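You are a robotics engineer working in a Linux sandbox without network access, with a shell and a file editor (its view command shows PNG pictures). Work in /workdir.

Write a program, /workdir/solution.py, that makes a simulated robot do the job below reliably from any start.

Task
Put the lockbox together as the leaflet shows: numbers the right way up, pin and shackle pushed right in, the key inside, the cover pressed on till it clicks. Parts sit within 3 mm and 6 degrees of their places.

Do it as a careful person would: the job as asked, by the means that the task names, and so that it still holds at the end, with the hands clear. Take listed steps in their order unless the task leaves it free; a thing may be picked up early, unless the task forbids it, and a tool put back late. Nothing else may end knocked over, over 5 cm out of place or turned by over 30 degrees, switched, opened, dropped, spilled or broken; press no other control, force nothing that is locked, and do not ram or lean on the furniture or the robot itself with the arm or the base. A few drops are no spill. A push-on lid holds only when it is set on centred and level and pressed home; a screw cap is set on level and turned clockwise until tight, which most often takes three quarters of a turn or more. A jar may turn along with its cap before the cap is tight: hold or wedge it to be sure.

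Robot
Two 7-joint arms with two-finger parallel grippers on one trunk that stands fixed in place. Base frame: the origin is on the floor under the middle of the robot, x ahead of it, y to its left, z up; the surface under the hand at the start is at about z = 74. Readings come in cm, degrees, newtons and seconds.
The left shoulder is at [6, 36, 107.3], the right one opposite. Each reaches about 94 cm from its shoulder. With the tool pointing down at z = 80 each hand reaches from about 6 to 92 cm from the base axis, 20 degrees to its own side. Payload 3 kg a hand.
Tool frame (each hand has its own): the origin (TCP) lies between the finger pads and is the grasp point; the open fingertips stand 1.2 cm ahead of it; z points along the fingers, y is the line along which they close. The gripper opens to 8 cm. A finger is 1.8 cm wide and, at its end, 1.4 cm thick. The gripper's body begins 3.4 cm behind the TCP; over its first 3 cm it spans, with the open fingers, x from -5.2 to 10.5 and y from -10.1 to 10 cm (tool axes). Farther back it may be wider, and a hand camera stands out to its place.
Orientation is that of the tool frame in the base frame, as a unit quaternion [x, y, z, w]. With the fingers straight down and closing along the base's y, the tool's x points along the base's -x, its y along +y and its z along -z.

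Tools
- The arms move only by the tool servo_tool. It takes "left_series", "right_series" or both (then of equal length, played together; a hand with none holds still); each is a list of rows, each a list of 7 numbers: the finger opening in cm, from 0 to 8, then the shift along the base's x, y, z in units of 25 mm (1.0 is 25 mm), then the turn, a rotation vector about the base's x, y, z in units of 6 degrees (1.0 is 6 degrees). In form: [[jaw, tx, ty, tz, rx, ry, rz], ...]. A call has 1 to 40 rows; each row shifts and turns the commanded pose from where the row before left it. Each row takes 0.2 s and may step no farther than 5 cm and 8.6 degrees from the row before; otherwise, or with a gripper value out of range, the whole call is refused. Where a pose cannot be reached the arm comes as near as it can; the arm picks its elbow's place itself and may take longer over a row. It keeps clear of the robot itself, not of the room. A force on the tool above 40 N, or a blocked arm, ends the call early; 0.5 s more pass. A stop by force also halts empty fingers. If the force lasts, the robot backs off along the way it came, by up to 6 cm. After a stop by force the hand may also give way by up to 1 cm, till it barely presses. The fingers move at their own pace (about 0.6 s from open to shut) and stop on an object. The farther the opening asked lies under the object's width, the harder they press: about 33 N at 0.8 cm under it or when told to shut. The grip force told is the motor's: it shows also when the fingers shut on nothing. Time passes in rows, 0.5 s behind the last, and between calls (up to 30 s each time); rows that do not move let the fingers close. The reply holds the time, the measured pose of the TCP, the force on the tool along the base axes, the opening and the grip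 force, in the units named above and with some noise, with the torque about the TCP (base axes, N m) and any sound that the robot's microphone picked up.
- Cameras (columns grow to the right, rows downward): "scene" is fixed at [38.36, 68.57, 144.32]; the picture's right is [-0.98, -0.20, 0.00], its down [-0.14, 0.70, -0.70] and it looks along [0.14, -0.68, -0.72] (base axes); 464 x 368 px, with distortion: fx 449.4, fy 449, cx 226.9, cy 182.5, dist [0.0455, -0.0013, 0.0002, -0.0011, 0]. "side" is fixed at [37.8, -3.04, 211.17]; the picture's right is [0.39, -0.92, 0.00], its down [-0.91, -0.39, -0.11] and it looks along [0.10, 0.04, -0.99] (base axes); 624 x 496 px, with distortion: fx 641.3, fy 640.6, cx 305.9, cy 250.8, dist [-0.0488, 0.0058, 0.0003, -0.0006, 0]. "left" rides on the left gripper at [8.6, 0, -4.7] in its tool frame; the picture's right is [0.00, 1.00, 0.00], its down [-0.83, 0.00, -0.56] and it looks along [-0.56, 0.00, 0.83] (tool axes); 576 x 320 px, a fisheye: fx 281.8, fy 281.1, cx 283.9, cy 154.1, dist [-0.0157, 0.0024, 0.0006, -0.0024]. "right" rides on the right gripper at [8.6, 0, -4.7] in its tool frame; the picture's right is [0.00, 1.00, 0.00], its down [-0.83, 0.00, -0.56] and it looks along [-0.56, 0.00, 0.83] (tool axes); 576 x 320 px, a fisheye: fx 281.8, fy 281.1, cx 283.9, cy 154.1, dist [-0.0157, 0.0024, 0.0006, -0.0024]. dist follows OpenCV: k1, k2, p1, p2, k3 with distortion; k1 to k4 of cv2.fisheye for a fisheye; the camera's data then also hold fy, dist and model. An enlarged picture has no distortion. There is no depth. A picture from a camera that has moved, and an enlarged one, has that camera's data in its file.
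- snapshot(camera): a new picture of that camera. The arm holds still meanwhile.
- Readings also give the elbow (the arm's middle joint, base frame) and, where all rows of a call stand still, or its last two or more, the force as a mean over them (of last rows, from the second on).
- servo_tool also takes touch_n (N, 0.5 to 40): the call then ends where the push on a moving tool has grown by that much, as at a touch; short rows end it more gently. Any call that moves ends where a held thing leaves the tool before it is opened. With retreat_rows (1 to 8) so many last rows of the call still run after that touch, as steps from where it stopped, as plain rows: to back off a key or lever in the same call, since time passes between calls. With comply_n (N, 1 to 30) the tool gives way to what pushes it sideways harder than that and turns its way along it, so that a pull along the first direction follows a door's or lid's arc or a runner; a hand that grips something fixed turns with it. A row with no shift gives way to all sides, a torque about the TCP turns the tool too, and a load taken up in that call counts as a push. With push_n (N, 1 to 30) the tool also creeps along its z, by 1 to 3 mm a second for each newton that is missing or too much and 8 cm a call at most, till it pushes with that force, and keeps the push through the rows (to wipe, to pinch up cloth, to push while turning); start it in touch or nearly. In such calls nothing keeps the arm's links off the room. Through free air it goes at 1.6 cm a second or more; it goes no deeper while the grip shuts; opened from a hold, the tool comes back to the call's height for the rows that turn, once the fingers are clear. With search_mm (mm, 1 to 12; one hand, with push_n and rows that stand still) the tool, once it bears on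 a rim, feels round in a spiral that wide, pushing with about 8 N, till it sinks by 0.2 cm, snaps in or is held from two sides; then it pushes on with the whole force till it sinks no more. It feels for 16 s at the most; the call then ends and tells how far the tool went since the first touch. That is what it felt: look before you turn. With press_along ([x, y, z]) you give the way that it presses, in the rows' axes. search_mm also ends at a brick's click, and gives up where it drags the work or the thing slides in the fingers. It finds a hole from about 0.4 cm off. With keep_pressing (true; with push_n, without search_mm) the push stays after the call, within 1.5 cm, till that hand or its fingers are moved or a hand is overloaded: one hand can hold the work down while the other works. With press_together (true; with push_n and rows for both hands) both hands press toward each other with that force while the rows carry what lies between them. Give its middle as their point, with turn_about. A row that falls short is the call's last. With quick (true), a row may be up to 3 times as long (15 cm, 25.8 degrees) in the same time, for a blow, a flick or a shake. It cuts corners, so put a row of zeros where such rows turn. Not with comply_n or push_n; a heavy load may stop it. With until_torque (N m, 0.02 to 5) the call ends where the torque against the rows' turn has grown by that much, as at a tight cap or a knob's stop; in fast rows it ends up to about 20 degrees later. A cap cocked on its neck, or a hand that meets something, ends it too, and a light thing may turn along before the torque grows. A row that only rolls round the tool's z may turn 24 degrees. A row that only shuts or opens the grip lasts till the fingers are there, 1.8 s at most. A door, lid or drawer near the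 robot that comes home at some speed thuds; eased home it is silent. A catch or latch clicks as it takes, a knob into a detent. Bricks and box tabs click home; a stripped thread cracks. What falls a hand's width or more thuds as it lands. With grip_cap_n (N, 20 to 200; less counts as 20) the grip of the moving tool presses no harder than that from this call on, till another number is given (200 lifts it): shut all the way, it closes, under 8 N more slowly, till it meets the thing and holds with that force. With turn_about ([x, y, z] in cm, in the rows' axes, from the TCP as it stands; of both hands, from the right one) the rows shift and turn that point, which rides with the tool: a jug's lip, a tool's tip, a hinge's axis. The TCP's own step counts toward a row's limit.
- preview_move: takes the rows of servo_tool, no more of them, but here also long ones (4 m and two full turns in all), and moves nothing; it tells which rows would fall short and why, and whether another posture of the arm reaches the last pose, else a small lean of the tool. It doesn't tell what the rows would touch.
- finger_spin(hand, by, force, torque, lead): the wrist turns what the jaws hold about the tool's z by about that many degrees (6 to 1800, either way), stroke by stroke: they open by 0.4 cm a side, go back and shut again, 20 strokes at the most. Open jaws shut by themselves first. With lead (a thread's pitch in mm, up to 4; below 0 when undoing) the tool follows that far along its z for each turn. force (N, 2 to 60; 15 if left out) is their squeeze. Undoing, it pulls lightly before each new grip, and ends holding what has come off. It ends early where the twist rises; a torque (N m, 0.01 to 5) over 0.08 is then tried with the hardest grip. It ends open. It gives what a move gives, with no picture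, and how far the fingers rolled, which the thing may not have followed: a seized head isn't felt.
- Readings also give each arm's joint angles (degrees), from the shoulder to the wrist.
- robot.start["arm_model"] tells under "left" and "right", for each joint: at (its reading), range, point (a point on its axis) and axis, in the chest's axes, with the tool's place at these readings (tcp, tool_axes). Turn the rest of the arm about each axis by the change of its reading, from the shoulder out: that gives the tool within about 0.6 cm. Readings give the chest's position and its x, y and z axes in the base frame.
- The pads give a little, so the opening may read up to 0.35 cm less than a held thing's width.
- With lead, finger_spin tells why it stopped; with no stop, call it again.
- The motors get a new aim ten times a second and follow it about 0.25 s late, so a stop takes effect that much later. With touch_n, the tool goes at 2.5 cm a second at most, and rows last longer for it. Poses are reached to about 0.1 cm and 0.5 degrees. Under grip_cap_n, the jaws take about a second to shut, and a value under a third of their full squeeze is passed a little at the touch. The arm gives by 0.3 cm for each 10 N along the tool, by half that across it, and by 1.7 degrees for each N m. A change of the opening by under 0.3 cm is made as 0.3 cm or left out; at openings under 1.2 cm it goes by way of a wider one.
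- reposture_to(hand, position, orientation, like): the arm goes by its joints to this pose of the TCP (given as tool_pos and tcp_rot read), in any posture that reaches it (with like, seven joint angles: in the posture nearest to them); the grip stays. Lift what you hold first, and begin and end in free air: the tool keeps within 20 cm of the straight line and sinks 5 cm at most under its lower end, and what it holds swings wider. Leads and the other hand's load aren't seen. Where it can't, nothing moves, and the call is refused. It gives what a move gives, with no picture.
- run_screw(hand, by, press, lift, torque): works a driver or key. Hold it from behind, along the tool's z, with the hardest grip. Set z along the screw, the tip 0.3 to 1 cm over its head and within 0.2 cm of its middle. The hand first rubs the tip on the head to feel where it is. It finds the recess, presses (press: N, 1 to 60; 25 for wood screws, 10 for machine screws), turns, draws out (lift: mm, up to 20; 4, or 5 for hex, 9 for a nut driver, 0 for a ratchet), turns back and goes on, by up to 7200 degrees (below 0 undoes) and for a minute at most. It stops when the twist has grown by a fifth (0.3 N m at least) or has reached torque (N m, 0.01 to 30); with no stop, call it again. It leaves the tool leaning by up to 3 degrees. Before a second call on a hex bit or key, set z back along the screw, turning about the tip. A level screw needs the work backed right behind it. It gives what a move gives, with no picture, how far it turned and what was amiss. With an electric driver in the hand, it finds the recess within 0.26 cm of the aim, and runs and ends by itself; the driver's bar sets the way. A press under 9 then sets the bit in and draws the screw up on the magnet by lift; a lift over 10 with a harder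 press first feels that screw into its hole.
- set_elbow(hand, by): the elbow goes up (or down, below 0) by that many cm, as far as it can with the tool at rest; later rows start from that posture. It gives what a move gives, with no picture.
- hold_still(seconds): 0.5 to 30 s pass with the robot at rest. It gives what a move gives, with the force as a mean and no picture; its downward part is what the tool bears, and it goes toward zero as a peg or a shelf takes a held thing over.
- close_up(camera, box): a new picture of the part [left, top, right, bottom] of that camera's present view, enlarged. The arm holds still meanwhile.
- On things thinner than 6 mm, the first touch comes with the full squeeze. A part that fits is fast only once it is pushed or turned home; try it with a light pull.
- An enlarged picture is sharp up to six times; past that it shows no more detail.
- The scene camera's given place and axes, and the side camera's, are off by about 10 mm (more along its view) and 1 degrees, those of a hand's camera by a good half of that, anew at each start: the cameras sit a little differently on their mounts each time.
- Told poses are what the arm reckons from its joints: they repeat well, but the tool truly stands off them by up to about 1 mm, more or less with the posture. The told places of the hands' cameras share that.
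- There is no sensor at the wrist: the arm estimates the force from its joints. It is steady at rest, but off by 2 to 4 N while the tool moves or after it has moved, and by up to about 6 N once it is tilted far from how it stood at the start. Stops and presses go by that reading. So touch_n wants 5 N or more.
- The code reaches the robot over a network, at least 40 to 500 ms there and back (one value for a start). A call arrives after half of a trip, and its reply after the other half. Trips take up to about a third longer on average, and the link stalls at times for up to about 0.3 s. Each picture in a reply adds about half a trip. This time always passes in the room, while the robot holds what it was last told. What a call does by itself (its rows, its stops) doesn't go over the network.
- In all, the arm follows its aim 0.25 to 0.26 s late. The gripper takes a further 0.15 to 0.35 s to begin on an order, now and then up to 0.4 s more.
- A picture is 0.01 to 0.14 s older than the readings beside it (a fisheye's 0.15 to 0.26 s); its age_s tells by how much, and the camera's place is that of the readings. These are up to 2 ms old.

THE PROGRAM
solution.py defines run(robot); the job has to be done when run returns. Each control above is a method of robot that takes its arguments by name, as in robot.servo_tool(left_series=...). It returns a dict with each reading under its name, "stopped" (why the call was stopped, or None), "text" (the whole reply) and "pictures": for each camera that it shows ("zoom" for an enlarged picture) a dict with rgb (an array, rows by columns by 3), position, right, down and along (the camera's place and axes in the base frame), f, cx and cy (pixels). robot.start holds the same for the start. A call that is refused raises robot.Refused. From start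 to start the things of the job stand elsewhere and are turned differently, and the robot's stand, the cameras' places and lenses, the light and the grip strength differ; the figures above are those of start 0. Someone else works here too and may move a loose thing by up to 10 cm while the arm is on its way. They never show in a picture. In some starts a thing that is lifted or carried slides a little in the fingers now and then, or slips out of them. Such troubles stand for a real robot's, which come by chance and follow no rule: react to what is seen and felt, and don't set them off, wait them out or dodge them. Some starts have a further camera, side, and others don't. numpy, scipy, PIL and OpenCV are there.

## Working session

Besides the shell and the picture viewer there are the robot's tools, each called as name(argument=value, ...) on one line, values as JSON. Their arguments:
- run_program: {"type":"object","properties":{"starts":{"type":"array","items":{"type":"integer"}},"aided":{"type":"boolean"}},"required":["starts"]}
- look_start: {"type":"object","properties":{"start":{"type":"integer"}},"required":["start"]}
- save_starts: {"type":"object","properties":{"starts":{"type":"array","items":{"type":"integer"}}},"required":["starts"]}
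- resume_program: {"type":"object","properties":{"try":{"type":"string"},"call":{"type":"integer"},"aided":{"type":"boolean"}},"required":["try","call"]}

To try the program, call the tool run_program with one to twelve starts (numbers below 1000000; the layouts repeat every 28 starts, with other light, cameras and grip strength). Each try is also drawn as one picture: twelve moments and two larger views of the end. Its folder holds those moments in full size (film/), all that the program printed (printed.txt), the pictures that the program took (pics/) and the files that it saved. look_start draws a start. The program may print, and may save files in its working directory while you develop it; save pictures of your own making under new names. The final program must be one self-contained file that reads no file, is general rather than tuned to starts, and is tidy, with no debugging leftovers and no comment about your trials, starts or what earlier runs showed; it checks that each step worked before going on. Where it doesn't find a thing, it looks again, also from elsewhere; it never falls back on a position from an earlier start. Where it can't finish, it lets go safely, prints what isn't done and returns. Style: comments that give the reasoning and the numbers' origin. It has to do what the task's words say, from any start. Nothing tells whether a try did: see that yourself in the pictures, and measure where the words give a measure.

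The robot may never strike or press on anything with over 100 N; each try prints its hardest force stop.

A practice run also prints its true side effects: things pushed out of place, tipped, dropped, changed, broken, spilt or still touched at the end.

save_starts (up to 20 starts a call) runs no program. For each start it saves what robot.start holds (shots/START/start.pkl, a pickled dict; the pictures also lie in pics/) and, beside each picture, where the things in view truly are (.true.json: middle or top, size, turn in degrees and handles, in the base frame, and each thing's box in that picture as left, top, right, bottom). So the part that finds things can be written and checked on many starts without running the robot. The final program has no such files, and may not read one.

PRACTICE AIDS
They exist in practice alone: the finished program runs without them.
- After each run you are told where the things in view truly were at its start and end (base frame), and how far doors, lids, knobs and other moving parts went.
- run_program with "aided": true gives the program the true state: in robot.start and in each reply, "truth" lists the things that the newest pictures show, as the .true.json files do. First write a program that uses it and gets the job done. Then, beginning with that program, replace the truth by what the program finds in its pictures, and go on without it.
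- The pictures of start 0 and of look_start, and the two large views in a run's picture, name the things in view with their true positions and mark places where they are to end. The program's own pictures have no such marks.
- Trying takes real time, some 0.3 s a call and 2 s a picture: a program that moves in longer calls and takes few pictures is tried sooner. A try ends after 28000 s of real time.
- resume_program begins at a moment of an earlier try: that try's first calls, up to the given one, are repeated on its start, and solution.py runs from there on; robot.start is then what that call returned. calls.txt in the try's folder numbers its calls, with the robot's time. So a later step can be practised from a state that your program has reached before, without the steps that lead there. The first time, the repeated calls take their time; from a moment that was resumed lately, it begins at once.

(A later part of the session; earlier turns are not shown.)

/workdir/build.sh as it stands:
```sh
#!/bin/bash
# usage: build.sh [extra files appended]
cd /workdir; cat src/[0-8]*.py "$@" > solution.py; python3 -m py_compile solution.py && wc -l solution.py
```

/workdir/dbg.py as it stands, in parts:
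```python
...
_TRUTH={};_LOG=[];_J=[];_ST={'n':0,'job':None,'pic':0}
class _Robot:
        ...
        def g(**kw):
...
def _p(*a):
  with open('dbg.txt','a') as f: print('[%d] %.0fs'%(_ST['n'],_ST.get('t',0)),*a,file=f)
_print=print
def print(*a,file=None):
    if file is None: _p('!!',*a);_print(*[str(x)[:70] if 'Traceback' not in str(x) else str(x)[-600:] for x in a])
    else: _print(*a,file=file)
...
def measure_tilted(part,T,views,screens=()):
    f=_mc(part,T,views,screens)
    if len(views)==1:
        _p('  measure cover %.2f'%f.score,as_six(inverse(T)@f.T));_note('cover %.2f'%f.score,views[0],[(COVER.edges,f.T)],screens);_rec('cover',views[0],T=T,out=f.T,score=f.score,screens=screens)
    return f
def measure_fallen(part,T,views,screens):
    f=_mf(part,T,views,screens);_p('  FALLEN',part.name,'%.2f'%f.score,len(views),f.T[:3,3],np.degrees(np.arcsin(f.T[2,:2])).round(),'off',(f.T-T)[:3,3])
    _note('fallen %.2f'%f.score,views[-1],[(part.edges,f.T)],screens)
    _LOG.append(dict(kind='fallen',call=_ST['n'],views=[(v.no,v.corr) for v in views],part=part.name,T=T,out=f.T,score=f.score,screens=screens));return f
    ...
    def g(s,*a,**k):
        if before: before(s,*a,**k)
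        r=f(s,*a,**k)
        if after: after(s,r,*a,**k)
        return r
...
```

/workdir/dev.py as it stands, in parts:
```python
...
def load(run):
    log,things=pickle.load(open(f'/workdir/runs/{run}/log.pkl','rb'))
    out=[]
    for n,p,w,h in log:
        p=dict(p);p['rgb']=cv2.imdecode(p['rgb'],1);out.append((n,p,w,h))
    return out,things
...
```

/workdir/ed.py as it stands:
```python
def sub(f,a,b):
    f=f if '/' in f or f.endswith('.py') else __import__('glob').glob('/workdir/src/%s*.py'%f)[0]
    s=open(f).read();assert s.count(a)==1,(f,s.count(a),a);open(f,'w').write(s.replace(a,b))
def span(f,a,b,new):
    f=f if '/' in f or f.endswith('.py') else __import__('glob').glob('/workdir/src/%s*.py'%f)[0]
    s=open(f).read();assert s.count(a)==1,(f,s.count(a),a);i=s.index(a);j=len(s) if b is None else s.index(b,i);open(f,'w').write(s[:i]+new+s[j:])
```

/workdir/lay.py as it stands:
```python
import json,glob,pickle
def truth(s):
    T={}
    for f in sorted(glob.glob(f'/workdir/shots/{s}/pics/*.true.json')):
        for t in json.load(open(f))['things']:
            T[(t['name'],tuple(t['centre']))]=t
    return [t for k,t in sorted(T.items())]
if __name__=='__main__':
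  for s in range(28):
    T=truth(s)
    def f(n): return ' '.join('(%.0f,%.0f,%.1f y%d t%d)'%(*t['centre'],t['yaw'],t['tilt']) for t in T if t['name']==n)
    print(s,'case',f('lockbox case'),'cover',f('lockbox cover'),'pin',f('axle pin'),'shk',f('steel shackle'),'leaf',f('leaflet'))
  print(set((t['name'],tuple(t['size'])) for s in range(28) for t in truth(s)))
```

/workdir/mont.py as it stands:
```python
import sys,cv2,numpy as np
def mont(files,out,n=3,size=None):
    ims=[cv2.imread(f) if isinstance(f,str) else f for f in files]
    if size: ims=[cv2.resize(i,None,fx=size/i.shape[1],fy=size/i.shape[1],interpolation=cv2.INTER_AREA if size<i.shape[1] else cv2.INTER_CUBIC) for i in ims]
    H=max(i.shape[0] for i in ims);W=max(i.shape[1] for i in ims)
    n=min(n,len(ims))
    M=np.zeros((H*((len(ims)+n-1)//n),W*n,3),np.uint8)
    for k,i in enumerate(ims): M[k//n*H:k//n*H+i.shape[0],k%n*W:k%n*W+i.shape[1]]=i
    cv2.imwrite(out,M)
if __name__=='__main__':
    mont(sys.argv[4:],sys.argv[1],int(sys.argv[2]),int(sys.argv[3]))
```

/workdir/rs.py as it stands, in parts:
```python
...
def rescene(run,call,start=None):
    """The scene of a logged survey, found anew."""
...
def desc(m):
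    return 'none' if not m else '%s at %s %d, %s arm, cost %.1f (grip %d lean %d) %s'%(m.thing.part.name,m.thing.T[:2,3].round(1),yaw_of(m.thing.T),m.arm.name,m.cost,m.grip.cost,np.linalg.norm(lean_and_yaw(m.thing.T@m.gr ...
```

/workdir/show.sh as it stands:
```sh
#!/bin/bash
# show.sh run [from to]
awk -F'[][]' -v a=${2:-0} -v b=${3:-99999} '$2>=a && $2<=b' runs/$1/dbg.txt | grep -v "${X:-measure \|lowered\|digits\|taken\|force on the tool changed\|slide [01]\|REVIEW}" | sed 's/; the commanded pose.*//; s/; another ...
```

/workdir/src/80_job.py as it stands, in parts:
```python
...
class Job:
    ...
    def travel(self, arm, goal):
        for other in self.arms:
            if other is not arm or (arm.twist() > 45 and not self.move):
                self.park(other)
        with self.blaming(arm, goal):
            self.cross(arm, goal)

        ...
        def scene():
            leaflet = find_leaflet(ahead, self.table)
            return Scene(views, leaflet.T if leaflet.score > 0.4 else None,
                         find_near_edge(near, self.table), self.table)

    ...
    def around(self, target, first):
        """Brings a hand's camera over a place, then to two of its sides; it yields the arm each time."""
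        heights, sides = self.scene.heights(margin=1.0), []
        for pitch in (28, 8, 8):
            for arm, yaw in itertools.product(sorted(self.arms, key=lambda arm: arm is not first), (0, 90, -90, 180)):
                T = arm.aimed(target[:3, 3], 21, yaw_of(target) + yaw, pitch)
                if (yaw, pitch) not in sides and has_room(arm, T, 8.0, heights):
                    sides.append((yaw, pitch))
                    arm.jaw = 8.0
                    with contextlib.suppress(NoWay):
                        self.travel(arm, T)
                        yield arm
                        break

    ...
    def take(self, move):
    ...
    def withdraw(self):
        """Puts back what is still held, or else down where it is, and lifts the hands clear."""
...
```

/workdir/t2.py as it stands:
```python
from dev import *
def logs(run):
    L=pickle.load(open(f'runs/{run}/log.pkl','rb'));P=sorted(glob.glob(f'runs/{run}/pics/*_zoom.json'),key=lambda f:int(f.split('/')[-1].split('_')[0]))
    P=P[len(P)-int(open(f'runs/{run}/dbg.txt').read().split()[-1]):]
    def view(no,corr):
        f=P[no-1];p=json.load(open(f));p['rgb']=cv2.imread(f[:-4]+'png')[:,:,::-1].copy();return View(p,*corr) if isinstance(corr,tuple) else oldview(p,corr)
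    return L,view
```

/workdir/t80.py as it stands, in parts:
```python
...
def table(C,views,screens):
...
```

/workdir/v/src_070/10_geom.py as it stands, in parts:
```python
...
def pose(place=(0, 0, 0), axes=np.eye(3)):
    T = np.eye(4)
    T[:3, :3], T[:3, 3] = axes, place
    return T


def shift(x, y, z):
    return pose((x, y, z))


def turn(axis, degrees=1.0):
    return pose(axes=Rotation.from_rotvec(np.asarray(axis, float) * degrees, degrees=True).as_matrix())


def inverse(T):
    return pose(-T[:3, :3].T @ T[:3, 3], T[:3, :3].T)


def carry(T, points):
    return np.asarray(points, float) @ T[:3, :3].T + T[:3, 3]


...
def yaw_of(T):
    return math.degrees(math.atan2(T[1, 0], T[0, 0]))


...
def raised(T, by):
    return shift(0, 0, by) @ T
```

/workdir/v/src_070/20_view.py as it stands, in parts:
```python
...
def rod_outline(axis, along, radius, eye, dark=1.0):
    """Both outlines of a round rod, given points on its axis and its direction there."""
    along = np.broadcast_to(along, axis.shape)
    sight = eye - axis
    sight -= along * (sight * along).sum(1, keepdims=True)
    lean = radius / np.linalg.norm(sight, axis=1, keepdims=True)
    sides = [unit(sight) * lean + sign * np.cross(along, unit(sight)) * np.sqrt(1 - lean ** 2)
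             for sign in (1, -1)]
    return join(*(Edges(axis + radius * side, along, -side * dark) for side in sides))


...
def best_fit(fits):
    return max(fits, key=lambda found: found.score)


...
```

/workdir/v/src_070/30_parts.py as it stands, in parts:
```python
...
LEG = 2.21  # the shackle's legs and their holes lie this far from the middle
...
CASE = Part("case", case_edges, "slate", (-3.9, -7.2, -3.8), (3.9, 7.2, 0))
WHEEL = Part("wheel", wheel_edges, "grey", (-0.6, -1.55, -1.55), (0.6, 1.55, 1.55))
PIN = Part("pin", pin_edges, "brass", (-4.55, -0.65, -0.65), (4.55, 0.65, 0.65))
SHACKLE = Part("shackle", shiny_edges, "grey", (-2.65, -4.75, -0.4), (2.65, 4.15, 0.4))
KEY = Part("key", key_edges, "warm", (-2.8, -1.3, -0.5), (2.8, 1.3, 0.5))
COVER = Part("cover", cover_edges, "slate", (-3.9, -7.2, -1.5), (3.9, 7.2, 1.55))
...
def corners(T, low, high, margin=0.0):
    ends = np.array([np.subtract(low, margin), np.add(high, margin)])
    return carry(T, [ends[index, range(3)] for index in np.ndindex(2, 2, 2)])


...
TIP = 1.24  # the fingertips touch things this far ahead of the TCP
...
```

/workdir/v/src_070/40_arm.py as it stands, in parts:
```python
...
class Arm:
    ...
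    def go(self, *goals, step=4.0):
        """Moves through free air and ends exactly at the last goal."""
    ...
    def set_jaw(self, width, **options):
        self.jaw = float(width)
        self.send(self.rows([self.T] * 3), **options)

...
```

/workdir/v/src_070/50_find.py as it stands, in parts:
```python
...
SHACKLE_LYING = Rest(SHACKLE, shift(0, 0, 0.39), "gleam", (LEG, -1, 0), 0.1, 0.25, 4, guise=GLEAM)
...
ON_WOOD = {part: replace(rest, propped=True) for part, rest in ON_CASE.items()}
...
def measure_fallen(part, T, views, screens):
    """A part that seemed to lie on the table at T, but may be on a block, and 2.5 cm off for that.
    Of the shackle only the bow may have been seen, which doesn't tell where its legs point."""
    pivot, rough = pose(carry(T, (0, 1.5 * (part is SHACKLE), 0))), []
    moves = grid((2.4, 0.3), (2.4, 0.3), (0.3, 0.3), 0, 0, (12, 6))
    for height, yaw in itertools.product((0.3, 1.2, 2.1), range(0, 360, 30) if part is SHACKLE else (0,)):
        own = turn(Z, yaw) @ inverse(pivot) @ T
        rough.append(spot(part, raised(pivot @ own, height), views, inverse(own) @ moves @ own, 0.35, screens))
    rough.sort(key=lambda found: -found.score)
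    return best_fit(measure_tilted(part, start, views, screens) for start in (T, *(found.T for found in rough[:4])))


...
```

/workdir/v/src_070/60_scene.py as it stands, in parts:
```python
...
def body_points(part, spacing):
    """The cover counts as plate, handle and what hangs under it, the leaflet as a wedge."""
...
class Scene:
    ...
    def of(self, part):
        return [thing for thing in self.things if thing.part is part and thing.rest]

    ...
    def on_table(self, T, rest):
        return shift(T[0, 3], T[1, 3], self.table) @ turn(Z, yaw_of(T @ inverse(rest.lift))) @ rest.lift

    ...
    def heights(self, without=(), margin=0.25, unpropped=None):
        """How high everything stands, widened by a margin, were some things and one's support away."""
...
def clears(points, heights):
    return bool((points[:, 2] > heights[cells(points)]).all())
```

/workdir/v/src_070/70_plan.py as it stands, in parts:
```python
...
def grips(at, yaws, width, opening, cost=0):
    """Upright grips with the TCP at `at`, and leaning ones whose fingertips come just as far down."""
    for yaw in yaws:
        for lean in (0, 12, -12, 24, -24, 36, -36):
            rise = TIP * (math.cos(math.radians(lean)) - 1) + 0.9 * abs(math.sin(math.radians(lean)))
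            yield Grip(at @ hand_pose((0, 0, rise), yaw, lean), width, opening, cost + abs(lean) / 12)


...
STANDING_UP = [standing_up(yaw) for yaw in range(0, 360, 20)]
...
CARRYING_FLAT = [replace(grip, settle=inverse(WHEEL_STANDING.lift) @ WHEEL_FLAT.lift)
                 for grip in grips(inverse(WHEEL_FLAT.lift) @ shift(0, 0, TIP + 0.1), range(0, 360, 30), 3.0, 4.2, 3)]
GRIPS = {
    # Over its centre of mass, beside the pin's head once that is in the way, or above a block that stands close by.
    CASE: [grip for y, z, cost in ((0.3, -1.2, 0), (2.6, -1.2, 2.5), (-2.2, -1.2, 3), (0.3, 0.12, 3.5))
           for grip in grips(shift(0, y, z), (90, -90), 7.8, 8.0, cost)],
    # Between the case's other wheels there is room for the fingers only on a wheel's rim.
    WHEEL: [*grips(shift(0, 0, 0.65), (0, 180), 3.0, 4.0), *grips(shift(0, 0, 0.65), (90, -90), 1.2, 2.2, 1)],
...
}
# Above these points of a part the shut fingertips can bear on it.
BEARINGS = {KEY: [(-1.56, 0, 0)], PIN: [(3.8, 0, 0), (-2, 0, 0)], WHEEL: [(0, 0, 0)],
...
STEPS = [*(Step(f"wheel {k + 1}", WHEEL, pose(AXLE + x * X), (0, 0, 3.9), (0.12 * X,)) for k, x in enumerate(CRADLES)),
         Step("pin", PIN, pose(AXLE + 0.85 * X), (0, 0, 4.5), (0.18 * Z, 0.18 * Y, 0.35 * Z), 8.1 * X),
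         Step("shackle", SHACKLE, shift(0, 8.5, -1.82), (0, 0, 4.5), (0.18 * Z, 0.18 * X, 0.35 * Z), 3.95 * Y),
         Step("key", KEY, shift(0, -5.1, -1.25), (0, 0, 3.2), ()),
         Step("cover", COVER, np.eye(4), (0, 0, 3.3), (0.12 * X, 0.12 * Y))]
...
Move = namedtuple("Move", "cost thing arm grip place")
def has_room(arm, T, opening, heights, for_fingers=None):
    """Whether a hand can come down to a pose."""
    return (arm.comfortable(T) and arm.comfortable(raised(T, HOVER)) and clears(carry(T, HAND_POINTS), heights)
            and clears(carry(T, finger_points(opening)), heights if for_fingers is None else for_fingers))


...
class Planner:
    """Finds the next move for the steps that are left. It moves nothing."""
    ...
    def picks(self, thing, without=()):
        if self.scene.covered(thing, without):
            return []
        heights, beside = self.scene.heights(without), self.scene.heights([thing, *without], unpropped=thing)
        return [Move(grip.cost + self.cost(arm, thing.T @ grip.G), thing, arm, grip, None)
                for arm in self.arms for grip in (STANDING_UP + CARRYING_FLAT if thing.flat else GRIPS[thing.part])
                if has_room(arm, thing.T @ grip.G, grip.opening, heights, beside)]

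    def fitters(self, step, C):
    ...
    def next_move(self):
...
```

View /workdir/v/m.png

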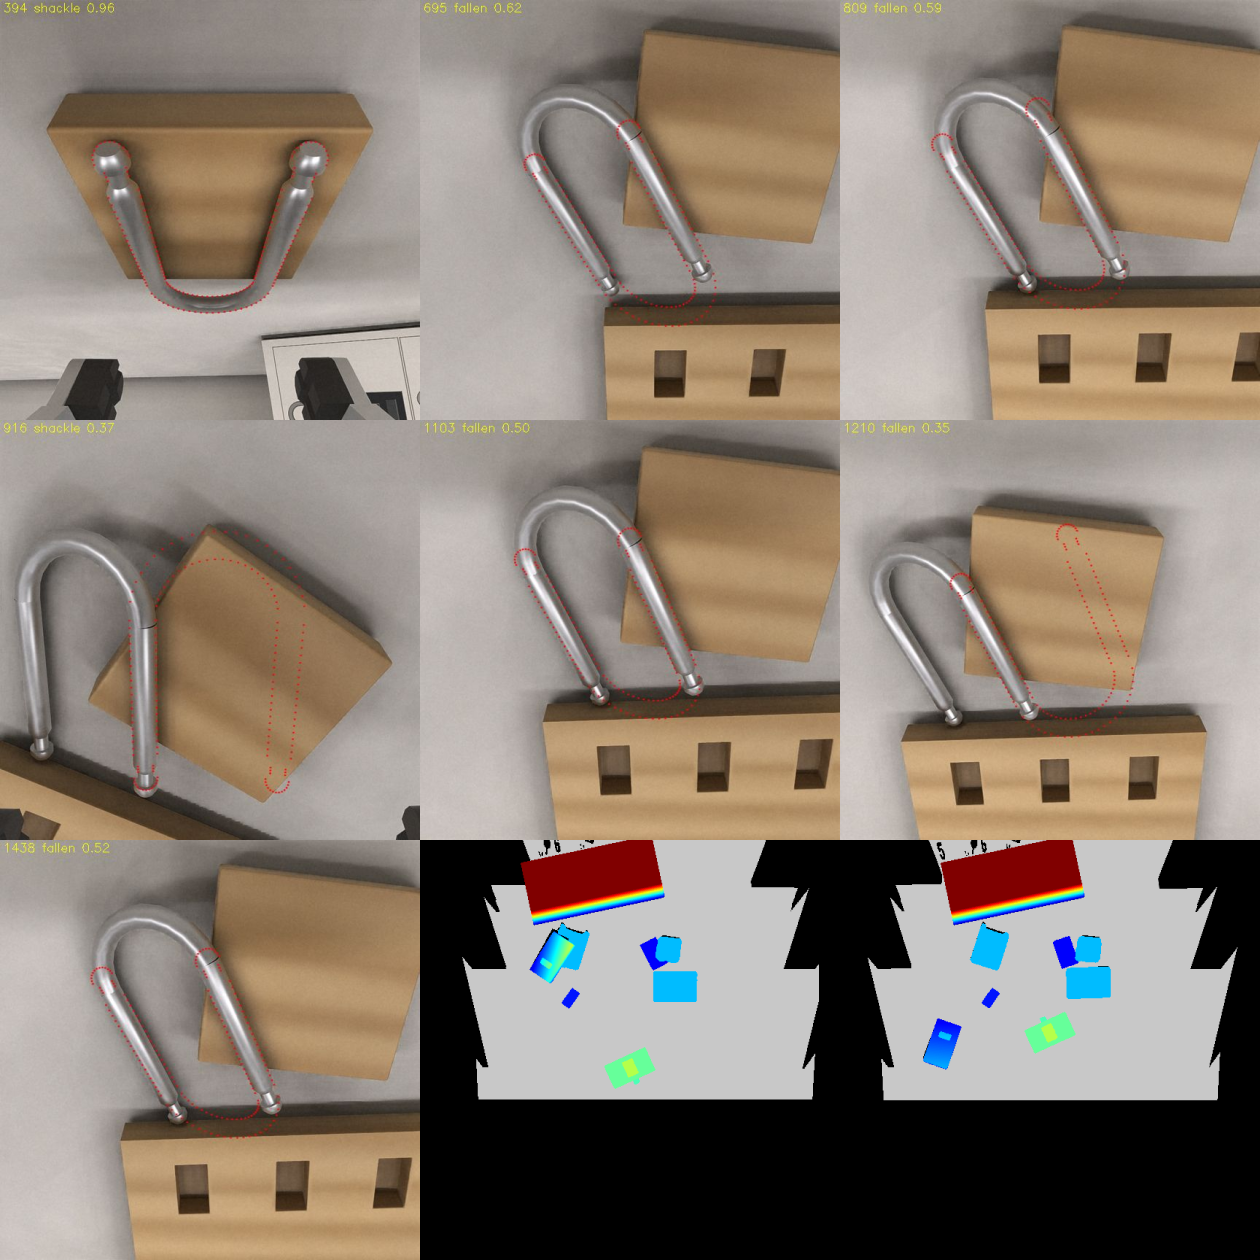

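```bash
cd /workdir; cat dev.py | head -20; cat > t94.py <<'E'
from t2 import *
import time
runs=sorted({f.split('/')[1] for f in glob.glob('runs/0[5-7]*/*_fallen.jpg')})
for run in runs:
    try: L,view=logs(run)
    except Exception as x: print(run,'no log');continue
    for e in L:
        if e['kind']=='fallen' and e['part']=='shackle':
            views=[view(*v) for v in e['views']];t=time.time()
            f=measure_fallen(SHACKLE,e['T'],views,e['screens']);t=time.time()-t
            rev=[measure_tilted(SHACKLE,f.T@shift(0,y,0)@turn(Z,180),views,e['screens']) for y in (-3,-1.8,-0.6)]
            print(run,e['call'],len(views),'%.2f'%f.score,f.T[:3,3].round(1),round(yaw_of(f.T)),np.degrees(np.arcsin(f.T[2,:2])).round(),'| rev',*['%.2f'%r.score for r in rev],'%.1fs'%t,flush=True)
E
OMP_NUM_THREADS=1 timeout 570 python3 t94.py
```

```text
import glob,pickle,sys,cv2,numpy as np
np.set_printoptions(suppress=True,linewidth=200,precision=3)
for _f in sorted(glob.glob('/workdir/src/[0-8]*.py')): exec(compile(open(_f).read(),_f,'exec'))
from mont import mont
MOUNT = shift(8.58, 0, -4.765) @ turn(Y, -34.2) @ turn(Z, 90)
def oldview(p,corr=np.eye(4)):
    u,_,vt=np.linalg.svd(np.array([p['right'],p['down'],p['along']]).T);told=pose(p['position'],u@vt)
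    v=View(p,told@inverse(MOUNT),MOUNT@corr);v.told=told;return v
from lay import truth
def draw(view,items,gain=1.0,screens=()):
    im=np.clip(view.rgb[:,:,::-1].astype(float)*gain,0,255).astype(np.uint8).copy()
    for k,(model,T) in enumerate(items):
        for q in trace(model,T,view,screens).pixels:
            if abs(q).max()<5000: cv2.circle(im,tuple(np.round(q*16).astype(int)),10,[(0,0,255),(0,255,0),(255,255,0),(255,0,255)][k%4],-1,cv2.LINE_AA,4)
    return im
def load(run):
    log,things=pickle.load(open(f'/workdir/runs/{run}/log.pkl','rb'))
    out=[]
    for n,p,w,h in log:
        p=dict(p);p['rgb']=cv2.imdecode(p['rgb'],1);out.append((n,p,w,h))
054_start133 1190 3 0.23 [80.4 22.1 74.3] 11 [-24.  25.] | rev 0.23 0.22 0.23 9.6s
062_start215 479 3 0.70 [ 74.3 -19.3  76.2] -61 [ 1. -0.] | rev 0.42 0.42 0.43 8.7s
072_start242 624 3 0.53 [ 74.5 -11.7  76.2] -113 [-0. -1.] | rev 0.48 0.52 0.52 8.8s
072_start246 388 3 0.72 [71.   0.3 75.5] -123 [-0. 18.] | rev 0.45 0.45 0.46 9.3s
073_start250 477 3 0.85 [ 72.8 -14.9  76.2] -104 [ 0. -0.] | rev 0.53 0.52 0.51 9.0s
074_start256 473 3 0.70 [58.4  0.7 74.1] 1 [1. 1.] | rev 0.45 0.45 0.51 8.9s
076_start266 695 2 0.62 [79.4 -9.4 75.4] 116 [-26.  -0.] | rev 0.87 0.87 0.52 6.1s
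076_start266 809 2 0.59 [79.9 -9.1 75.2] 116 [-25.  -1.] | rev 0.85 0.85 0.85 6.6s
076_start266 1006 3 0.61 [79.9 -9.1 75.4] 116 [-25.  -1.] | rev 0.86 0.86 0.86 9.2s
076_start266 1103 2 0.50 [80.  -9.  74.9] 107 [-25. -10.] | rev 0.87 0.87 0.56 5.8s
076_start266 1210 2 0.35 [ 81.5 -12.9  76. ] 113 [ 7. -0.] | rev 0.35 0.35 0.27 5.9s
076_start266 1318 2 0.58 [80.1 -9.  75.2] 108 [-26.  -9.] | rev 0.87 0.87 0.87 5.9s
076_start266 1438 2 0.52 [80.  -9.  75.1] 106 [-26. -11.] | rev 0.79 0.79 0.75 6.0s
076_start269 401 3 0.86 [70.7 -7.6 76.3] -109 [ 1. -1.] | rev 0.53 0.53 0.52 8.5s
076_start270 680 3 0.84 [ 78.6 -13.3  76.3] -92 [0. 0.] | rev 0.52 0.53 0.53 8.6s
```

```bash
cd /workdir; cp -r src v/src_076; python3 - <<'E'
from ed import *
sub('50','''    return best_fit(measure_tilted(part, start, views, screens) for start in (T, *(found.T for found in rough[:4])))
''','''    found = best_fit(measure_tilted(part, start, views, screens) for start in (T, *(found.T for found in rough[:4])))
    # Up to 0.65 of the shackle's edges also fit it end for end, or with one leg taken for the other.
    mixups = [shift(0, -2.2, 0) @ turn(Z, 180),
              *(shift(x, 0, 0) @ turn(Y, math.copysign(13, x)) @ shift(x, 0, 0) for x in (LEG, -LEG))]
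    for _ in range(2):
        if part is SHACKLE and found.score < 0.7:
            found = best_fit([found, *(measure_tilted(part, found.T @ mixup, views, screens) for mixup in mixups)])
    return found
''')
sub('70','''# Above these points of a part''','''

def grips_on_rod(T, scene):
    """For a shackle that is hemmed in or lies askew: one finger goes between its legs, and they close level
    on one leg or on the bow. It is let go leaning as it does now, with its lowest point on the table."""
    lowest = corners(T, SHACKLE.low, SHACKLE.high)[:, 2].min()
    settle = inverse(scene.on_table(T, SHACKLE_LYING)) @ raised(T, scene.table - lowest)
    for x, y, width, cost in (*((x, y, 0.78, 5 + abs(y) / 2) for x in (LEG, -LEG) for y in (0, -2.2)), (0, 3.75, 1, 6)):
        rod = T @ shift(x, y, 0) @ turn(Z, 90 if x else 0)
        at = shift(*rod[:2, 3], max(rod[2, 3] - 0.34, scene.table + 0.05) + TIP) @ turn(Z, yaw_of(rod))
        for grip in grips(inverse(T) @ at, (0, 180), width, width + 1.1, cost):
            yield replace(grip, settle=settle)


# Above these points of a part''')
sub('70','''        return [Move(grip.cost + self.cost(arm, thing.T @ grip.G), thing, arm, grip, None)
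                for arm in self.arms for grip in (STANDING_UP + CARRYING_FLAT if thing.flat else GRIPS[thing.part])
                if has_room(arm, thing.T @ grip.G, grip.opening, heights, beside)]
''','''        choice = [*(STANDING_UP + CARRYING_FLAT if thing.flat else GRIPS[thing.part]),
                  *(grips_on_rod(thing.T, self.scene) if thing.part is SHACKLE else ())]
        return [Move(grip.cost + self.cost(arm, thing.T @ grip.G), thing, arm, grip, None) for arm in self.arms
                for grip in choice if has_room(arm, thing.T @ grip.G, grip.opening, heights, beside)]
''')
sub('80','''        for pitch in (28, 8, 8):
            for arm, yaw in itertools.product(sorted(self.arms, key=lambda arm: arm is not first), (0, 90, -90, 180)):
''','''        arms = sorted(self.arms, key=lambda arm: arm is not first)
        for wanted in (28, 8, 8):
            # What lies at the end of their reach, the hands can see only by leaning back.
            for arm, yaw, pitch in (*itertools.product(arms, (0, 90, -90, 180), [wanted]),
                                    *itertools.product(arms, (0, 45, -45), [-12])):
''')
E
cat > t95.py <<'E'
from rs import *
run='076_start266'
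L,view=logs(run)
for e in L:
    if e['kind']=='fallen' and e['call'] in (695,1210):
        f=measure_fallen(SHACKLE,e['T'],[view(*v) for v in e['views']],e['screens']);print(e['call'],'%.2f'%f.score,f.T[:3,3],yaw_of(f.T),np.degrees(np.arcsin(f.T[2,:2])))
        if e['call']==695: true=f.T
for call in (491,1549):
    sc,arms,todo,views=rescene(run,call)
    th=sc.of(SHACKLE)[0]
    if call==491: th.T,th.rest=true,ON_WOOD[SHACKLE]
    P=Planner(arms,sc,todo,[]);print(desc(P.next_move()))
    for m in sorted(P.picks(th),key=lambda m:m.cost)[:5]: print('   ',desc(m),m.grip.G[:3,3])
E
OMP_NUM_THREADS=1 python3 t95.py; cat resume.py
```

```text
695 0.87 [81.714 -8.198 75.368] -63.96787863069463 [25.617  0.546]

# ===== resume prelude =====
RES=('068_start234',3,['case','wheel','pin'])
_init0=Job.__init__
def _init(job,robot):
    run,done,handled=RES
    robot.start=_pk.load(open('/workdir/shots/%s/start.pkl'%run.split('start')[1],'rb'))
    _init0(job,robot);r=robot.hold_still(seconds=.5)
    for l in open('/workdir/runs/%s/dbg.txt'%run):
        if ' cal ' in l:
            a=job.arms[l.split()[3]=='right'];a.mount=a.told_mount@as_pose(np.array(l.split('[')[2].split(']')[0].split(),float));a.calibrated=True
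        if 's table ' in l: job.table,job.felt=float(l.split()[3]),True
    for a in job.arms: a.read(r);a.jaw=min(8,max(0,a.width))
    job.done=STEPS[:done];job.handled={p for p in (CASE,WHEEL,PIN,SHACKLE,KEY,COVER) if p.name in handled}
Job.__init__=_init/workdir/src/20_view.py:112: RuntimeWarning: invalid value encountered in sqrt
  sides = [unit(sight) * lean + sign * np.cross(along, unit(sight)) * np.sqrt(1 - lean ** 2)
Traceback (most recent call last):
  File "/workdir/t95.py", line 6, in <module>
    f=measure_fallen(SHACKLE,e['T'],[view(*v) for v in e['views']],e['screens']);print(e['call'],'%.2f'%f.score,f.T[:3,3],yaw_of(f.T),np.degrees(np.arcsin(f.T[2,:2])))
  File "/workdir/src/50_find.py", line 160, in measure_fallen
    found = best_fit([found, *(measure_tilted(part, found.T @ mixup, views, screens) for mixup in mixups)])
                     ^^^^^^^^^^^^^^^^^^^^^^^^^^^^^^^^^^^^^^^^^^^^^^^^^^^^^^^^^^^^^^^^^^^^^^^^^^^^^^^^^^^^^
  File "/workdir/src/50_find.py", line 160, in <genexpr>
    found = best_fit([found, *(measure_tilted(part, found.T @ mixup, views, screens) for mixup in mixups)])
                               ~~~~~~~~~~~~~~^^^^^^^^^^^^^^^^^^^^^^^^^^^^^^^^^^^^^^^
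  File "/workdir/src/50_find.py", line 135, in measure_tilted
    T = fit(SHINING.edges, T, views, spread, part.channel, 0.25, screens).T
        ~~~^^^^^^^^^^^^^^^^^^^^^^^^^^^^^^^^^^^^^^^^^^^^^^^^^^^^^^^^^^^^^^
  File "/workdir/src/20_view.py", line 206, in fit
    pixels = int(np.clip(share * reach * scale, max(3, 0.035 * scale + 1), 60))
ValueError: cannot convert float NaN to integer
```

save_starts(starts=[266])

```text
shots/266: start.pkl, pics/000_scene.true.json, pics/000_right.true.json, pics/000_left.true.json, pics/000_side.true.json
```

```bash
cd /workdir; python3 - <<'E'
from ed import *
sub('20','''    lean = radius / np.linalg.norm(sight, axis=1, keepdims=True)
''','''    # Where the rod points at the eye, the two outlines meet.
    lean = radius / np.maximum(np.linalg.norm(sight, axis=1, keepdims=True), radius)
''')
E
OMP_NUM_THREADS=1 python3 t95.py; grep -n "sqrt\|arccos\|arcsin\|acos\|asin\|math.log\| / " src/*.py | grep -v " / [0-9]" | cut -c1-150 | head -50
```

```text
695 0.87 [81.714 -8.198 75.368] -63.96787863069463 [25.617  0.546]
1210 0.89 [82.094 -8.117 75.313] -66.83388113671046 [25.48   0.156]
case(44.0 0.1 -155) cover(80.9 26.1 -124) key(67.2 19.8 -35) shackle(82.4 -8.0 -62)
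shackle at [81.7 -8.2] -63, right arm, cost 7.2 (grip 6 lean 12) -> [58. -8.] 11
    shackle at [81.7 -8.2] -63, right arm, cost 6.5 (grip 6 lean 12)  [-1.752  0.01   0.956]
    shackle at [81.7 -8.2] -63, right arm, cost 6.5 (grip 6 lean 11)  [-1.752  0.01   0.956]
    shackle at [81.7 -8.2] -63, right arm, cost 6.5 (grip 6 lean 12)  [2.668 0.01  0.956]
    shackle at [81.7 -8.2] -63, right arm, cost 6.5 (grip 6 lean 11)  [2.668 0.01  0.956]
    shackle at [81.7 -8.2] -63, right arm, cost 6.6 (grip 6 lean 0)  [-1.821 -2.191  0.811]
case(55.8 0.0 24) cover(52.1 35.9 71) key(67.3 19.8 -34) shackle(82.8 -5.1 -71)
shackle at [82.8 -5.1] -71, right arm, cost 7.7 (grip 7 lean 23) -> [44. -2.] -131
    shackle at [82.8 -5.1] -71, right arm, cost 7.5 (grip 7 lean 23)  [-2.21  -0.     1.159]
    shackle at [82.8 -5.1] -71, right arm, cost 7.6 (grip 7 lean 12)  [-2.21 -2.2   1.06]
    shackle at [82.8 -5.1] -71, right arm, cost 7.6 (grip 7 lean 11)  [-2.21 -2.2   1.06]
    shackle at [82.8 -5.1] -71, right arm, cost 8.5 (grip 8 lean 23)  [-2.21  -2.2    1.159]
src/10_geom.py:32:    return v / np.maximum(np.linalg.norm(v, axis=-1, keepdims=True), 1e-12)
src/20_view.py:22:        return seen[..., :2] / np.maximum(seen[..., 2:], 1e-3) * self.f + self.centre
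src/20_view.py:25:        flat = (np.asarray(pixels, float) - self.centre) / self.f
src/20_view.py:30:        return self.eye + rays * ((z - self.eye[2]) / rays[..., 2:])
src/20_view.py:41:        sigma = 1.2 ** round(math.log(max(sigma, 1.0), 1.2))
src/20_view.py:79:    margin = min(0.12 / length, 0.2)
src/20_view.py:80:    shares = np.linspace(margin, 1 - margin, max(3, int(length / spacing)))[:, None]
src/20_view.py:82:    return Edges(a + shares * (b - a), ones * (b - a) / length, ones * np.asarray(inward, float))
src/20_view.py:112:    lean = radius / np.maximum(np.linalg.norm(sight, axis=1, keepdims=True), radius)
src/20_view.py:113:    sides = [unit(sight) * lean + sign * np.cross(along, unit(sight)) * np.sqrt(1 - lean ** 2)
src/20_view.py:138:    a, b = (np.asarray(low) - points) / way, (np.asarray(high) - points) / way
src/20_view.py:172:    merit = np.sqrt(np.maximum(b, 0)) * ((b >= a) & (b >= c)) * (1 - 0.6 * (steps[2:-2] / reach) ** 2)
src/20_view.py:175:    offset = steps[2:-2][best] + np.clip(0.5 * (a - c) / np.minimum(a - 2 * b + c, -1e-9), -0.5, 0.5)
src/20_view.py:197:    stiffness = np.diag(1 / np.asarray(spread, float) ** 2)
src/20_view.py:205:            scale = view.f / max(np.median(seen[:, 2]), 1)
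src/20_view.py:210:            pull = np.c_[traced.normals, -(traced.normals * seen[:, :2]).sum(1) / seen[:, 2]]
src/20_view.py:211:            pull = (pull * view.f / seen[:, 2:]) @ (inverse(T) @ view.camera)[:3, :3].T
src/20_view.py:217:            trusts.append(np.minimum(slope[good] / (3 * FAINTEST_EDGE), 1))
src/20_view.py:224:            weights = trusts / (1 + ((misses - rows @ step) / widths) ** 2) ** 2 / (2 * widths) ** 2
src/20_view.py:228:        score = (abs(misses - rows @ step) < near).sum() / count
src/20_view.py:241:        down, across = view.slopes(channel, blur * view.f / np.linalg.norm(view.eye - T[:3, 3]))
src/20_view.py:247:            u, v = (np.rint(w / np.maximum(depth, 0.1)).astype(np.int32) for w in (u, v))
src/20_view.py:254:    return merit / len(views)
src/20_view.py:264:    axes = [np.arange(-round(r[0] / r[1]), round(r[0] / r[1]) + 1) * r[1] if r else [0] for r in ranges]
src/30_parts.py:217:        axes = [np.linspace(a, b, 2 + int((b - a) / spacing)) for a, b in zip(low, high)]
src/40_arm.py:79:        count = max(1, math.ceil(gap(A, B)[0] / step),
src/40_arm.py:80:                    math.ceil((abs(spin) + np.linalg.norm(lean_b - lean_a)) / min(8.0, 4 * step)))
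src/40_arm.py:82:                @ turn(Z, yaw_a + s * spin) @ DOWN for s in np.arange(1, count + 1) / count]
src/40_arm.py:91:        return [[self.jaw, *((B[:3, 3] - A[:3, 3]) / ROW_CM).tolist(),
src/40_arm.py:92:                 *(rotation_vector(B @ inverse(A)) / ROW_DEGREES).tolist()]
src/40_arm.py:98:        poses = poses[:-1:math.ceil(len(poses) / (MOST_ROWS - 1))] + poses[-1:]
src/50_find.py:104:        yaw_step = math.degrees(1.67 * step / np.linalg.norm(part.high[:2]))
src/50_find.py:105:        yaws = np.linspace(-angle, angle, 2 * math.ceil(angle / yaw_step) + 1)
src/50_find.py:127:    step = min(10.0, math.degrees(0.4 / np.linalg.norm(part.high[:2])))  # its ends then move by about the blur
src/50_find.py:185:    return Fit(T, merit / max(view.holds(trace(edges, T, view, screens).pixels).mean(), 0.03))
src/50_find.py:202:            self.tints[tint] = (image - np.median(image[v, u])) / limit > 1
src/50_find.py:223:        near = rest.near * self.view.f / (self.view.eye[2] - level)
src/50_find.py:234:            places = np.unique(np.rint(places[:, :2] / rest.step), axis=0) * rest.step
src/50_find.py:308:    return math.log(misfits[1] / misfits[0])
src/60_scene.py:13:    index = np.clip(((points[..., :2] - MAP_CORNER) / CELL).astype(int), 0, np.subtract(MAP_SHAPE, 1))
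src/60_scene.py:24:    return cv2.getStructuringElement(cv2.MORPH_ELLIPSE, (2 * round(radius / CELL) + 1,) * 2)
src/70_plan.py:225:                        for thing, moves in picks.items() if thing.part is step.part) / (3 if step.part is WHEEL else 1)
src/80_job.py:91:                turned = [poses[round((len(poses) - 1) * length / gone[-1])] for length in gone[:-1]]
```

```bash
cd /workdir; sed -i "s/^RES=.*/RES=('076_start266',4,['case','wheel','pin','shackle'])/" resume.py; ./build.sh dbg.py resume.py; sed -n 400,408p runs/076_start266/calls.txt
```

```text
2373 solution.py
400 677.4 s servo_tool
401 677.8 s preview_move
402 679.9 s servo_tool
403 681.6 s servo_tool
404 683.6 s servo_tool
405 683.9 s preview_move
406 688.7 s servo_tool
407 689.9 s servo_tool
408 691.1 s servo_tool
```

resume_program(try="076_start266", call=404)

```text
start 266: the program ran to its end; ended at 1194 s after 320 calls; force stops 0; side effects: none; picture: runs/078_start266/film.png
truly, at the start (base frame, cm): lockbox case middle [71.4, 4.9, 75.9], turned -110.0 degrees; number wheel middle [85.4, 8.1, 75.5], turned 78.0 degrees; number wheel middle [55.1, 7.1, 75.5], turned -100.0 degrees; number wheel middle [78.4, -27.1, 75.5], turned 180.0 degrees; axle pin middle [57.5, -19.7, 74.5], turned -125.0 degrees; steel shackle middle [84.7, -13.0, 76.2], turned -97.0 degrees; door key middle [67.3, 19.8, 74.5], turned -35.0 degrees; lockbox cover middle [81.0, 26.0, 76.4], turned -125.0 degrees; wheel holder middle [71.0, -15.0, 74.8], turned -90.0 degrees; shackle block middle [83.4, -12.9, 74.9], turned -97.0 degrees; cover rest block middle [84.0, 20.0, 75.2], turned -108.0 degrees
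truly, at the end (base frame, cm): lockbox case middle [43.9, 0.3, 75.9], turned -155.0 degrees; number wheel middle [42.4, -0.6, 76.8], turned -155.0 degrees; number wheel middle [45.7, 0.8, 76.8], turned -155.0 degrees; number wheel middle [44.0, 0.1, 76.8], turned -155.0 degrees; axle pin middle [43.2, -0.2, 76.9], turned -155.0 degrees; steel shackle middle [47.4, -7.4, 76.0], turned -155.0 degrees; door key middle [41.8, 4.9, 76.5], turned -155.0 degrees; lockbox cover middle [43.9, 0.3, 77.9], turned -155.0 degrees
the key isn't where it was seen; looking again
the lockbox is together
```

```bash
cd /workdir; X="digits\|review\|slide [01]" W=170 ./show.sh 078_start266 0 165 | cut -c1-170; grep -c . runs/078_start266/dbg.txt; grep -h "key isn't" runs/07[1-8]*/dbg.txt | wc -l; cat stress.py | head -70
```

```text
[58] 764s   measure case 1.00 [-0.05  0.07  0.06 -0.25]
[68] 772s   measure case 1.00 [-0.05  0.06  0.01 -0.23]
[74] 785s   unwound right [-9.6, -48.7, -10.6, 164.5, -9.0, 64.1, -12.7]
[78] 791s   measure case 1.00 [-0.06  0.06  0.04 -0.22]
[79] 791s REVIEW done: 4
[94] 825s   FALLEN shackle 0.89 3 [81.69 -8.2  75.29] [25.  0.] off [-0.88  0.4   0.9 ]
[94] 825s SURVEY case(44.0 0.1 -155) cover(80.9 26.0 -124) key(67.2 19.7 -34) shackle(81.7 -8.2 -63)
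[94] 825s PLAN shackle : shackle at [81.7 -8.2] -63, right arm, cost 7.2 (grip 6 lean 12) -> [58. -8.] 11
[99] 840s   measure shackle 0.97 [-0.02 -0.    0.    0.04]
[101] 844s   lowered [ 0.02 -0.1  -0.02] [-0.3  0.4  0.7] rows left None
[102] 844s   measure shackle 0.96 [ 0.02 -0.03  0.01 -0.02]
[105] 849s   lowered [0.05 0.05 0.02] [-0.2 -1.3  3. ] rows left None
[109] 855s   taken, width 0.69
[114] 868s   lowered [0.01 0.06 0.06] [ 0.1 -0.3  1.3] rows left None
[116] 872s PLAN shackle : shackle at [58. -8.] 11, right arm, cost 0.2 (grip 0 lean 0) 
[119] 874s   measure shackle 0.92 [ 0.3  -0.03 -0.02 -0.67]
[121] 878s   lowered [-0.02  0.09 -0.01] [ 0.2 -1.8  1. ] rows left None
[122] 878s   measure shackle 0.67 [ 0.04 -0.28 -0.01 -0.03]
[125] 884s   lowered [0.06 0.01 0.05] [ 0.4  0.  -0.1] rows left None
[128] 888s   taken, width 5.11
[133] 898s   held shackle 1.00 [-0.25 -0.   -0.01  0.12 -0.51  0.1 ]
[134] 898s   measure case 1.00 [-0.05  0.07  0.02 -0.22]
[138] 906s   lowered [ 0.03 -0.01  0.04] [ 0.3 -0.5 -0.6] rows left None
[147] 918s   slide_home True [-0.01  0.09 -0.03  0.15 -0.45 -0.02] [ 0.9 -7.1  0.2]
[157] 939s   measure case 0.99 [-0.    0.05  0.01  0.02]
[162] 939s REVIEW done: 5
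[162] 939s PLAN key : key at [67.2 19.7] -34, left arm, cost 0.3 (grip 0 lean 0) 
124
6

# ===== stress prelude =====
STRESS=['key','pin','shackle','wheel'];ONLY_PICS=False;EDGE=(-2.5,1.2)
_work=Job.work
def _stress(job):
    rng=np.random.default_rng(int(sum(job.robot.start['pictures']['scene']['rgb'][50,50:90,1].astype(int))))
    for t in job.robot.start.get('truth') or (): _TRUTH[t['name']]=t
    job.prepare();job.survey();used=[]
    for name in STRESS:
        part={p.name:p for p in (KEY,PIN,SHACKLE,WHEEL,COVER)}[name]
        picks=sorted((m for t in job.scene.of(part) for m in job.planner().picks(t)),key=lambda m:m.cost)
        if not picks: _p('STRESS no pick',name);continue
        m=picks[0];heights=job.scene.heights([m.thing],1.0);goal=None
        for k in range(400):
            b=_TRUTH.get(rng.choice(['wheel holder']*3+['shackle block']))
            if not b: continue
            h=np.array(b['size'][:2])/2;p=rng.uniform(-1,1,2)*h;i=rng.integers(2);p[i]=rng.choice([-1,1])*(h[i]+rng.uniform(*EDGE))
            c=carry(pose(b['centre'])@turn(Z,b['yaw']),[*p,0])
            T=shift(c[0],c[1],job.table+4.8-part.low[2])@turn(Z,rng.uniform(0,360))
            if any(np.linalg.norm(c[:2]-u)<8 for u in used) or any(np.linalg.norm(c[:2]-t.T[:2,3])<(10 if t.part in(CASE,COVER) else 6) for t in job.scene.things if t is not m.thing): continue
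            if has_room(m.arm,T@m.grip.G,8.0,heights): goal=T;break
        if goal is None: _p('STRESS no place',name);continue
        try:
            job.take(m);job.travel(m.arm,goal@job.G);job.move=None;m.arm.set_jaw(8 if part is SHACKLE else m.grip.width+2.5)
            m.arm.go(raised(m.arm.T,4));used.append(c[:2]);_p('STRESS dropped',name,c,yaw_of(goal))
            job.scene.put(m.thing,raised(goal,-3))
        except Trouble as e:
            _p('STRESS',e);job.withdraw();job.survey()
    if ONLY_PICS:
        job.survey();job.survey()
        for a in job.arms: job.park(a)
        r=job.robot.snapshot(camera='scene');_LOG.append(dict(kind='truth',call=_ST['n'],truth=r['truth']))
    else: _work(job)
Job.work=_stress
```

```bash
cd /workdir; cat > stress5.py <<'E'

# ===== stress prelude: repeated drops of one part by a block =====
SPART='shackle';NDROP=4;BLOCKS=['shackle block']*3+['wheel holder']
class _Got(Exception): pass
def _stress(job):
    rng=np.random.default_rng(int(sum(job.robot.start['pictures']['scene']['rgb'][50,50:90,1].astype(int))))
    for t in job.robot.start.get('truth') or (): _TRUTH[t['name']]=t
    part={p.name:p for p in (KEY,PIN,SHACKLE,WHEEL,COVER)}[SPART]
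    steps=[s for s in STEPS if s.part is part]
    Job.todo=lambda s:steps
    Job.review=lambda s,*a:None
    def install(s,step,move):
        s.take(move);raise _Got()
    Job.install=install
    Planner.site_cost=lambda s,C,p:0
    Planner.fitters=lambda s,step,C:[(a,g) for a in s.arms for g in GRIPS[step.part] if g.cost<3.5]
    out=[]
    for k in range(NDROP+1):
        n0=job.surveys;job.searches.clear();job.doubted=[];job.mishaps=[];ok=False
        try: _work(job)
        except _Got: ok=True
        out.append('%s%d'%('ok' if ok else 'FAIL',job.surveys-n0));_p('STRESS result',out[-1])
        if not ok or k==NDROP: break
        m=job.move;heights=job.scene.heights([m.thing],0.3);goal=None
        for _ in range(2000):
            b=_TRUTH.get(rng.choice(BLOCKS))
            if not b: continue
            h=np.array(b['size'][:2])/2;p=rng.uniform(-1,1,2)*h;i=rng.integers(2);p[i]=rng.choice([-1,1])*(h[i]+rng.uniform(-1.5,2.5))
            c=carry(pose(b['centre'])@turn(Z,b['yaw']),[*p,0])
            if c[0]>b['centre'][0]+2.5 and b['name']=='shackle block': continue
            T=shift(c[0],c[1],job.table+4.5-part.low[2])@turn(Z,rng.uniform(0,360))
            lean=rng.choice([0,0,-12,-24]);H=T@job.G;H=pose(H[:3,3])@turn(Y,lean)@pose(-H[:3,3])@H
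            if any(np.linalg.norm(c[:2]-t.T[:2,3])<(10 if t.part in(CASE,COVER) else 5) for t in job.scene.things if t is not m.thing): continue
            if has_room(m.arm,H,8.0,heights) and clears(carry(H@inverse(job.G),body_points(part,.5)),heights):
                try: job.travel(m.arm,H);goal=H;break
                except NoWay: pass
                except Trouble as e: _p('STRESS',e);goal=False;break
        if goal is None: _p('STRESS no place');break
        if goal is not False:
            job.move=None;m.arm.set_jaw(8 if part is SHACKLE else m.grip.width+2.5);m.arm.go(raised(m.arm.T,4));_p('STRESS dropped',c,yaw_of(goal))
            job.parting=[(m.arm, np.clip(m.arm.T[0, 3], 36, 70), m.arm.T[1, 3], 25)]
    if job.move:
        try: job.withdraw()
        except Trouble: pass
    _print('STRESS',*out)
_work=Job.work
Job.work=_stress
E
./build.sh dbg.py stress5.py; python3 - <<'E'
import glob,json
for k in range(28):
    f=sorted(glob.glob(f'/workdir/shots/{k}/pics/*true.json'))
    T={}
    for x in f:
        d=json.load(open(x))
        for t in (d if isinstance(d,list) else d.get('things',d)): T[t['name']]=t
    b=T.get('shackle block');print(k,b and [round(v) for v in b['centre'][:2]],end='; ')
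E
```

```text
2405 solution.py
0 [76, -19]; 1 [76, -5]; 2 [69, -12]; 3 [81, -12]; 4 [69, -8]; 5 [87, -24]; 6 None; 7 [74, -8]; 8 None; 9 [73, -13]; 10 [72, -15]; 11 [74, -11]; 12 None; 13 [76, -22]; 14 [83, -13]; 15 [76, -21]; 16 None; 17 [69, -7]; 18 [77, -13]; 19 [73, -20]; 20 [73, -10]; 21 [82, -16]; 22 [75, -3]; 23 [75, -7]; 24 [78, -18]; 25 [74, -26]; 26 [71, -14]; 27 [72, -4]; 
```

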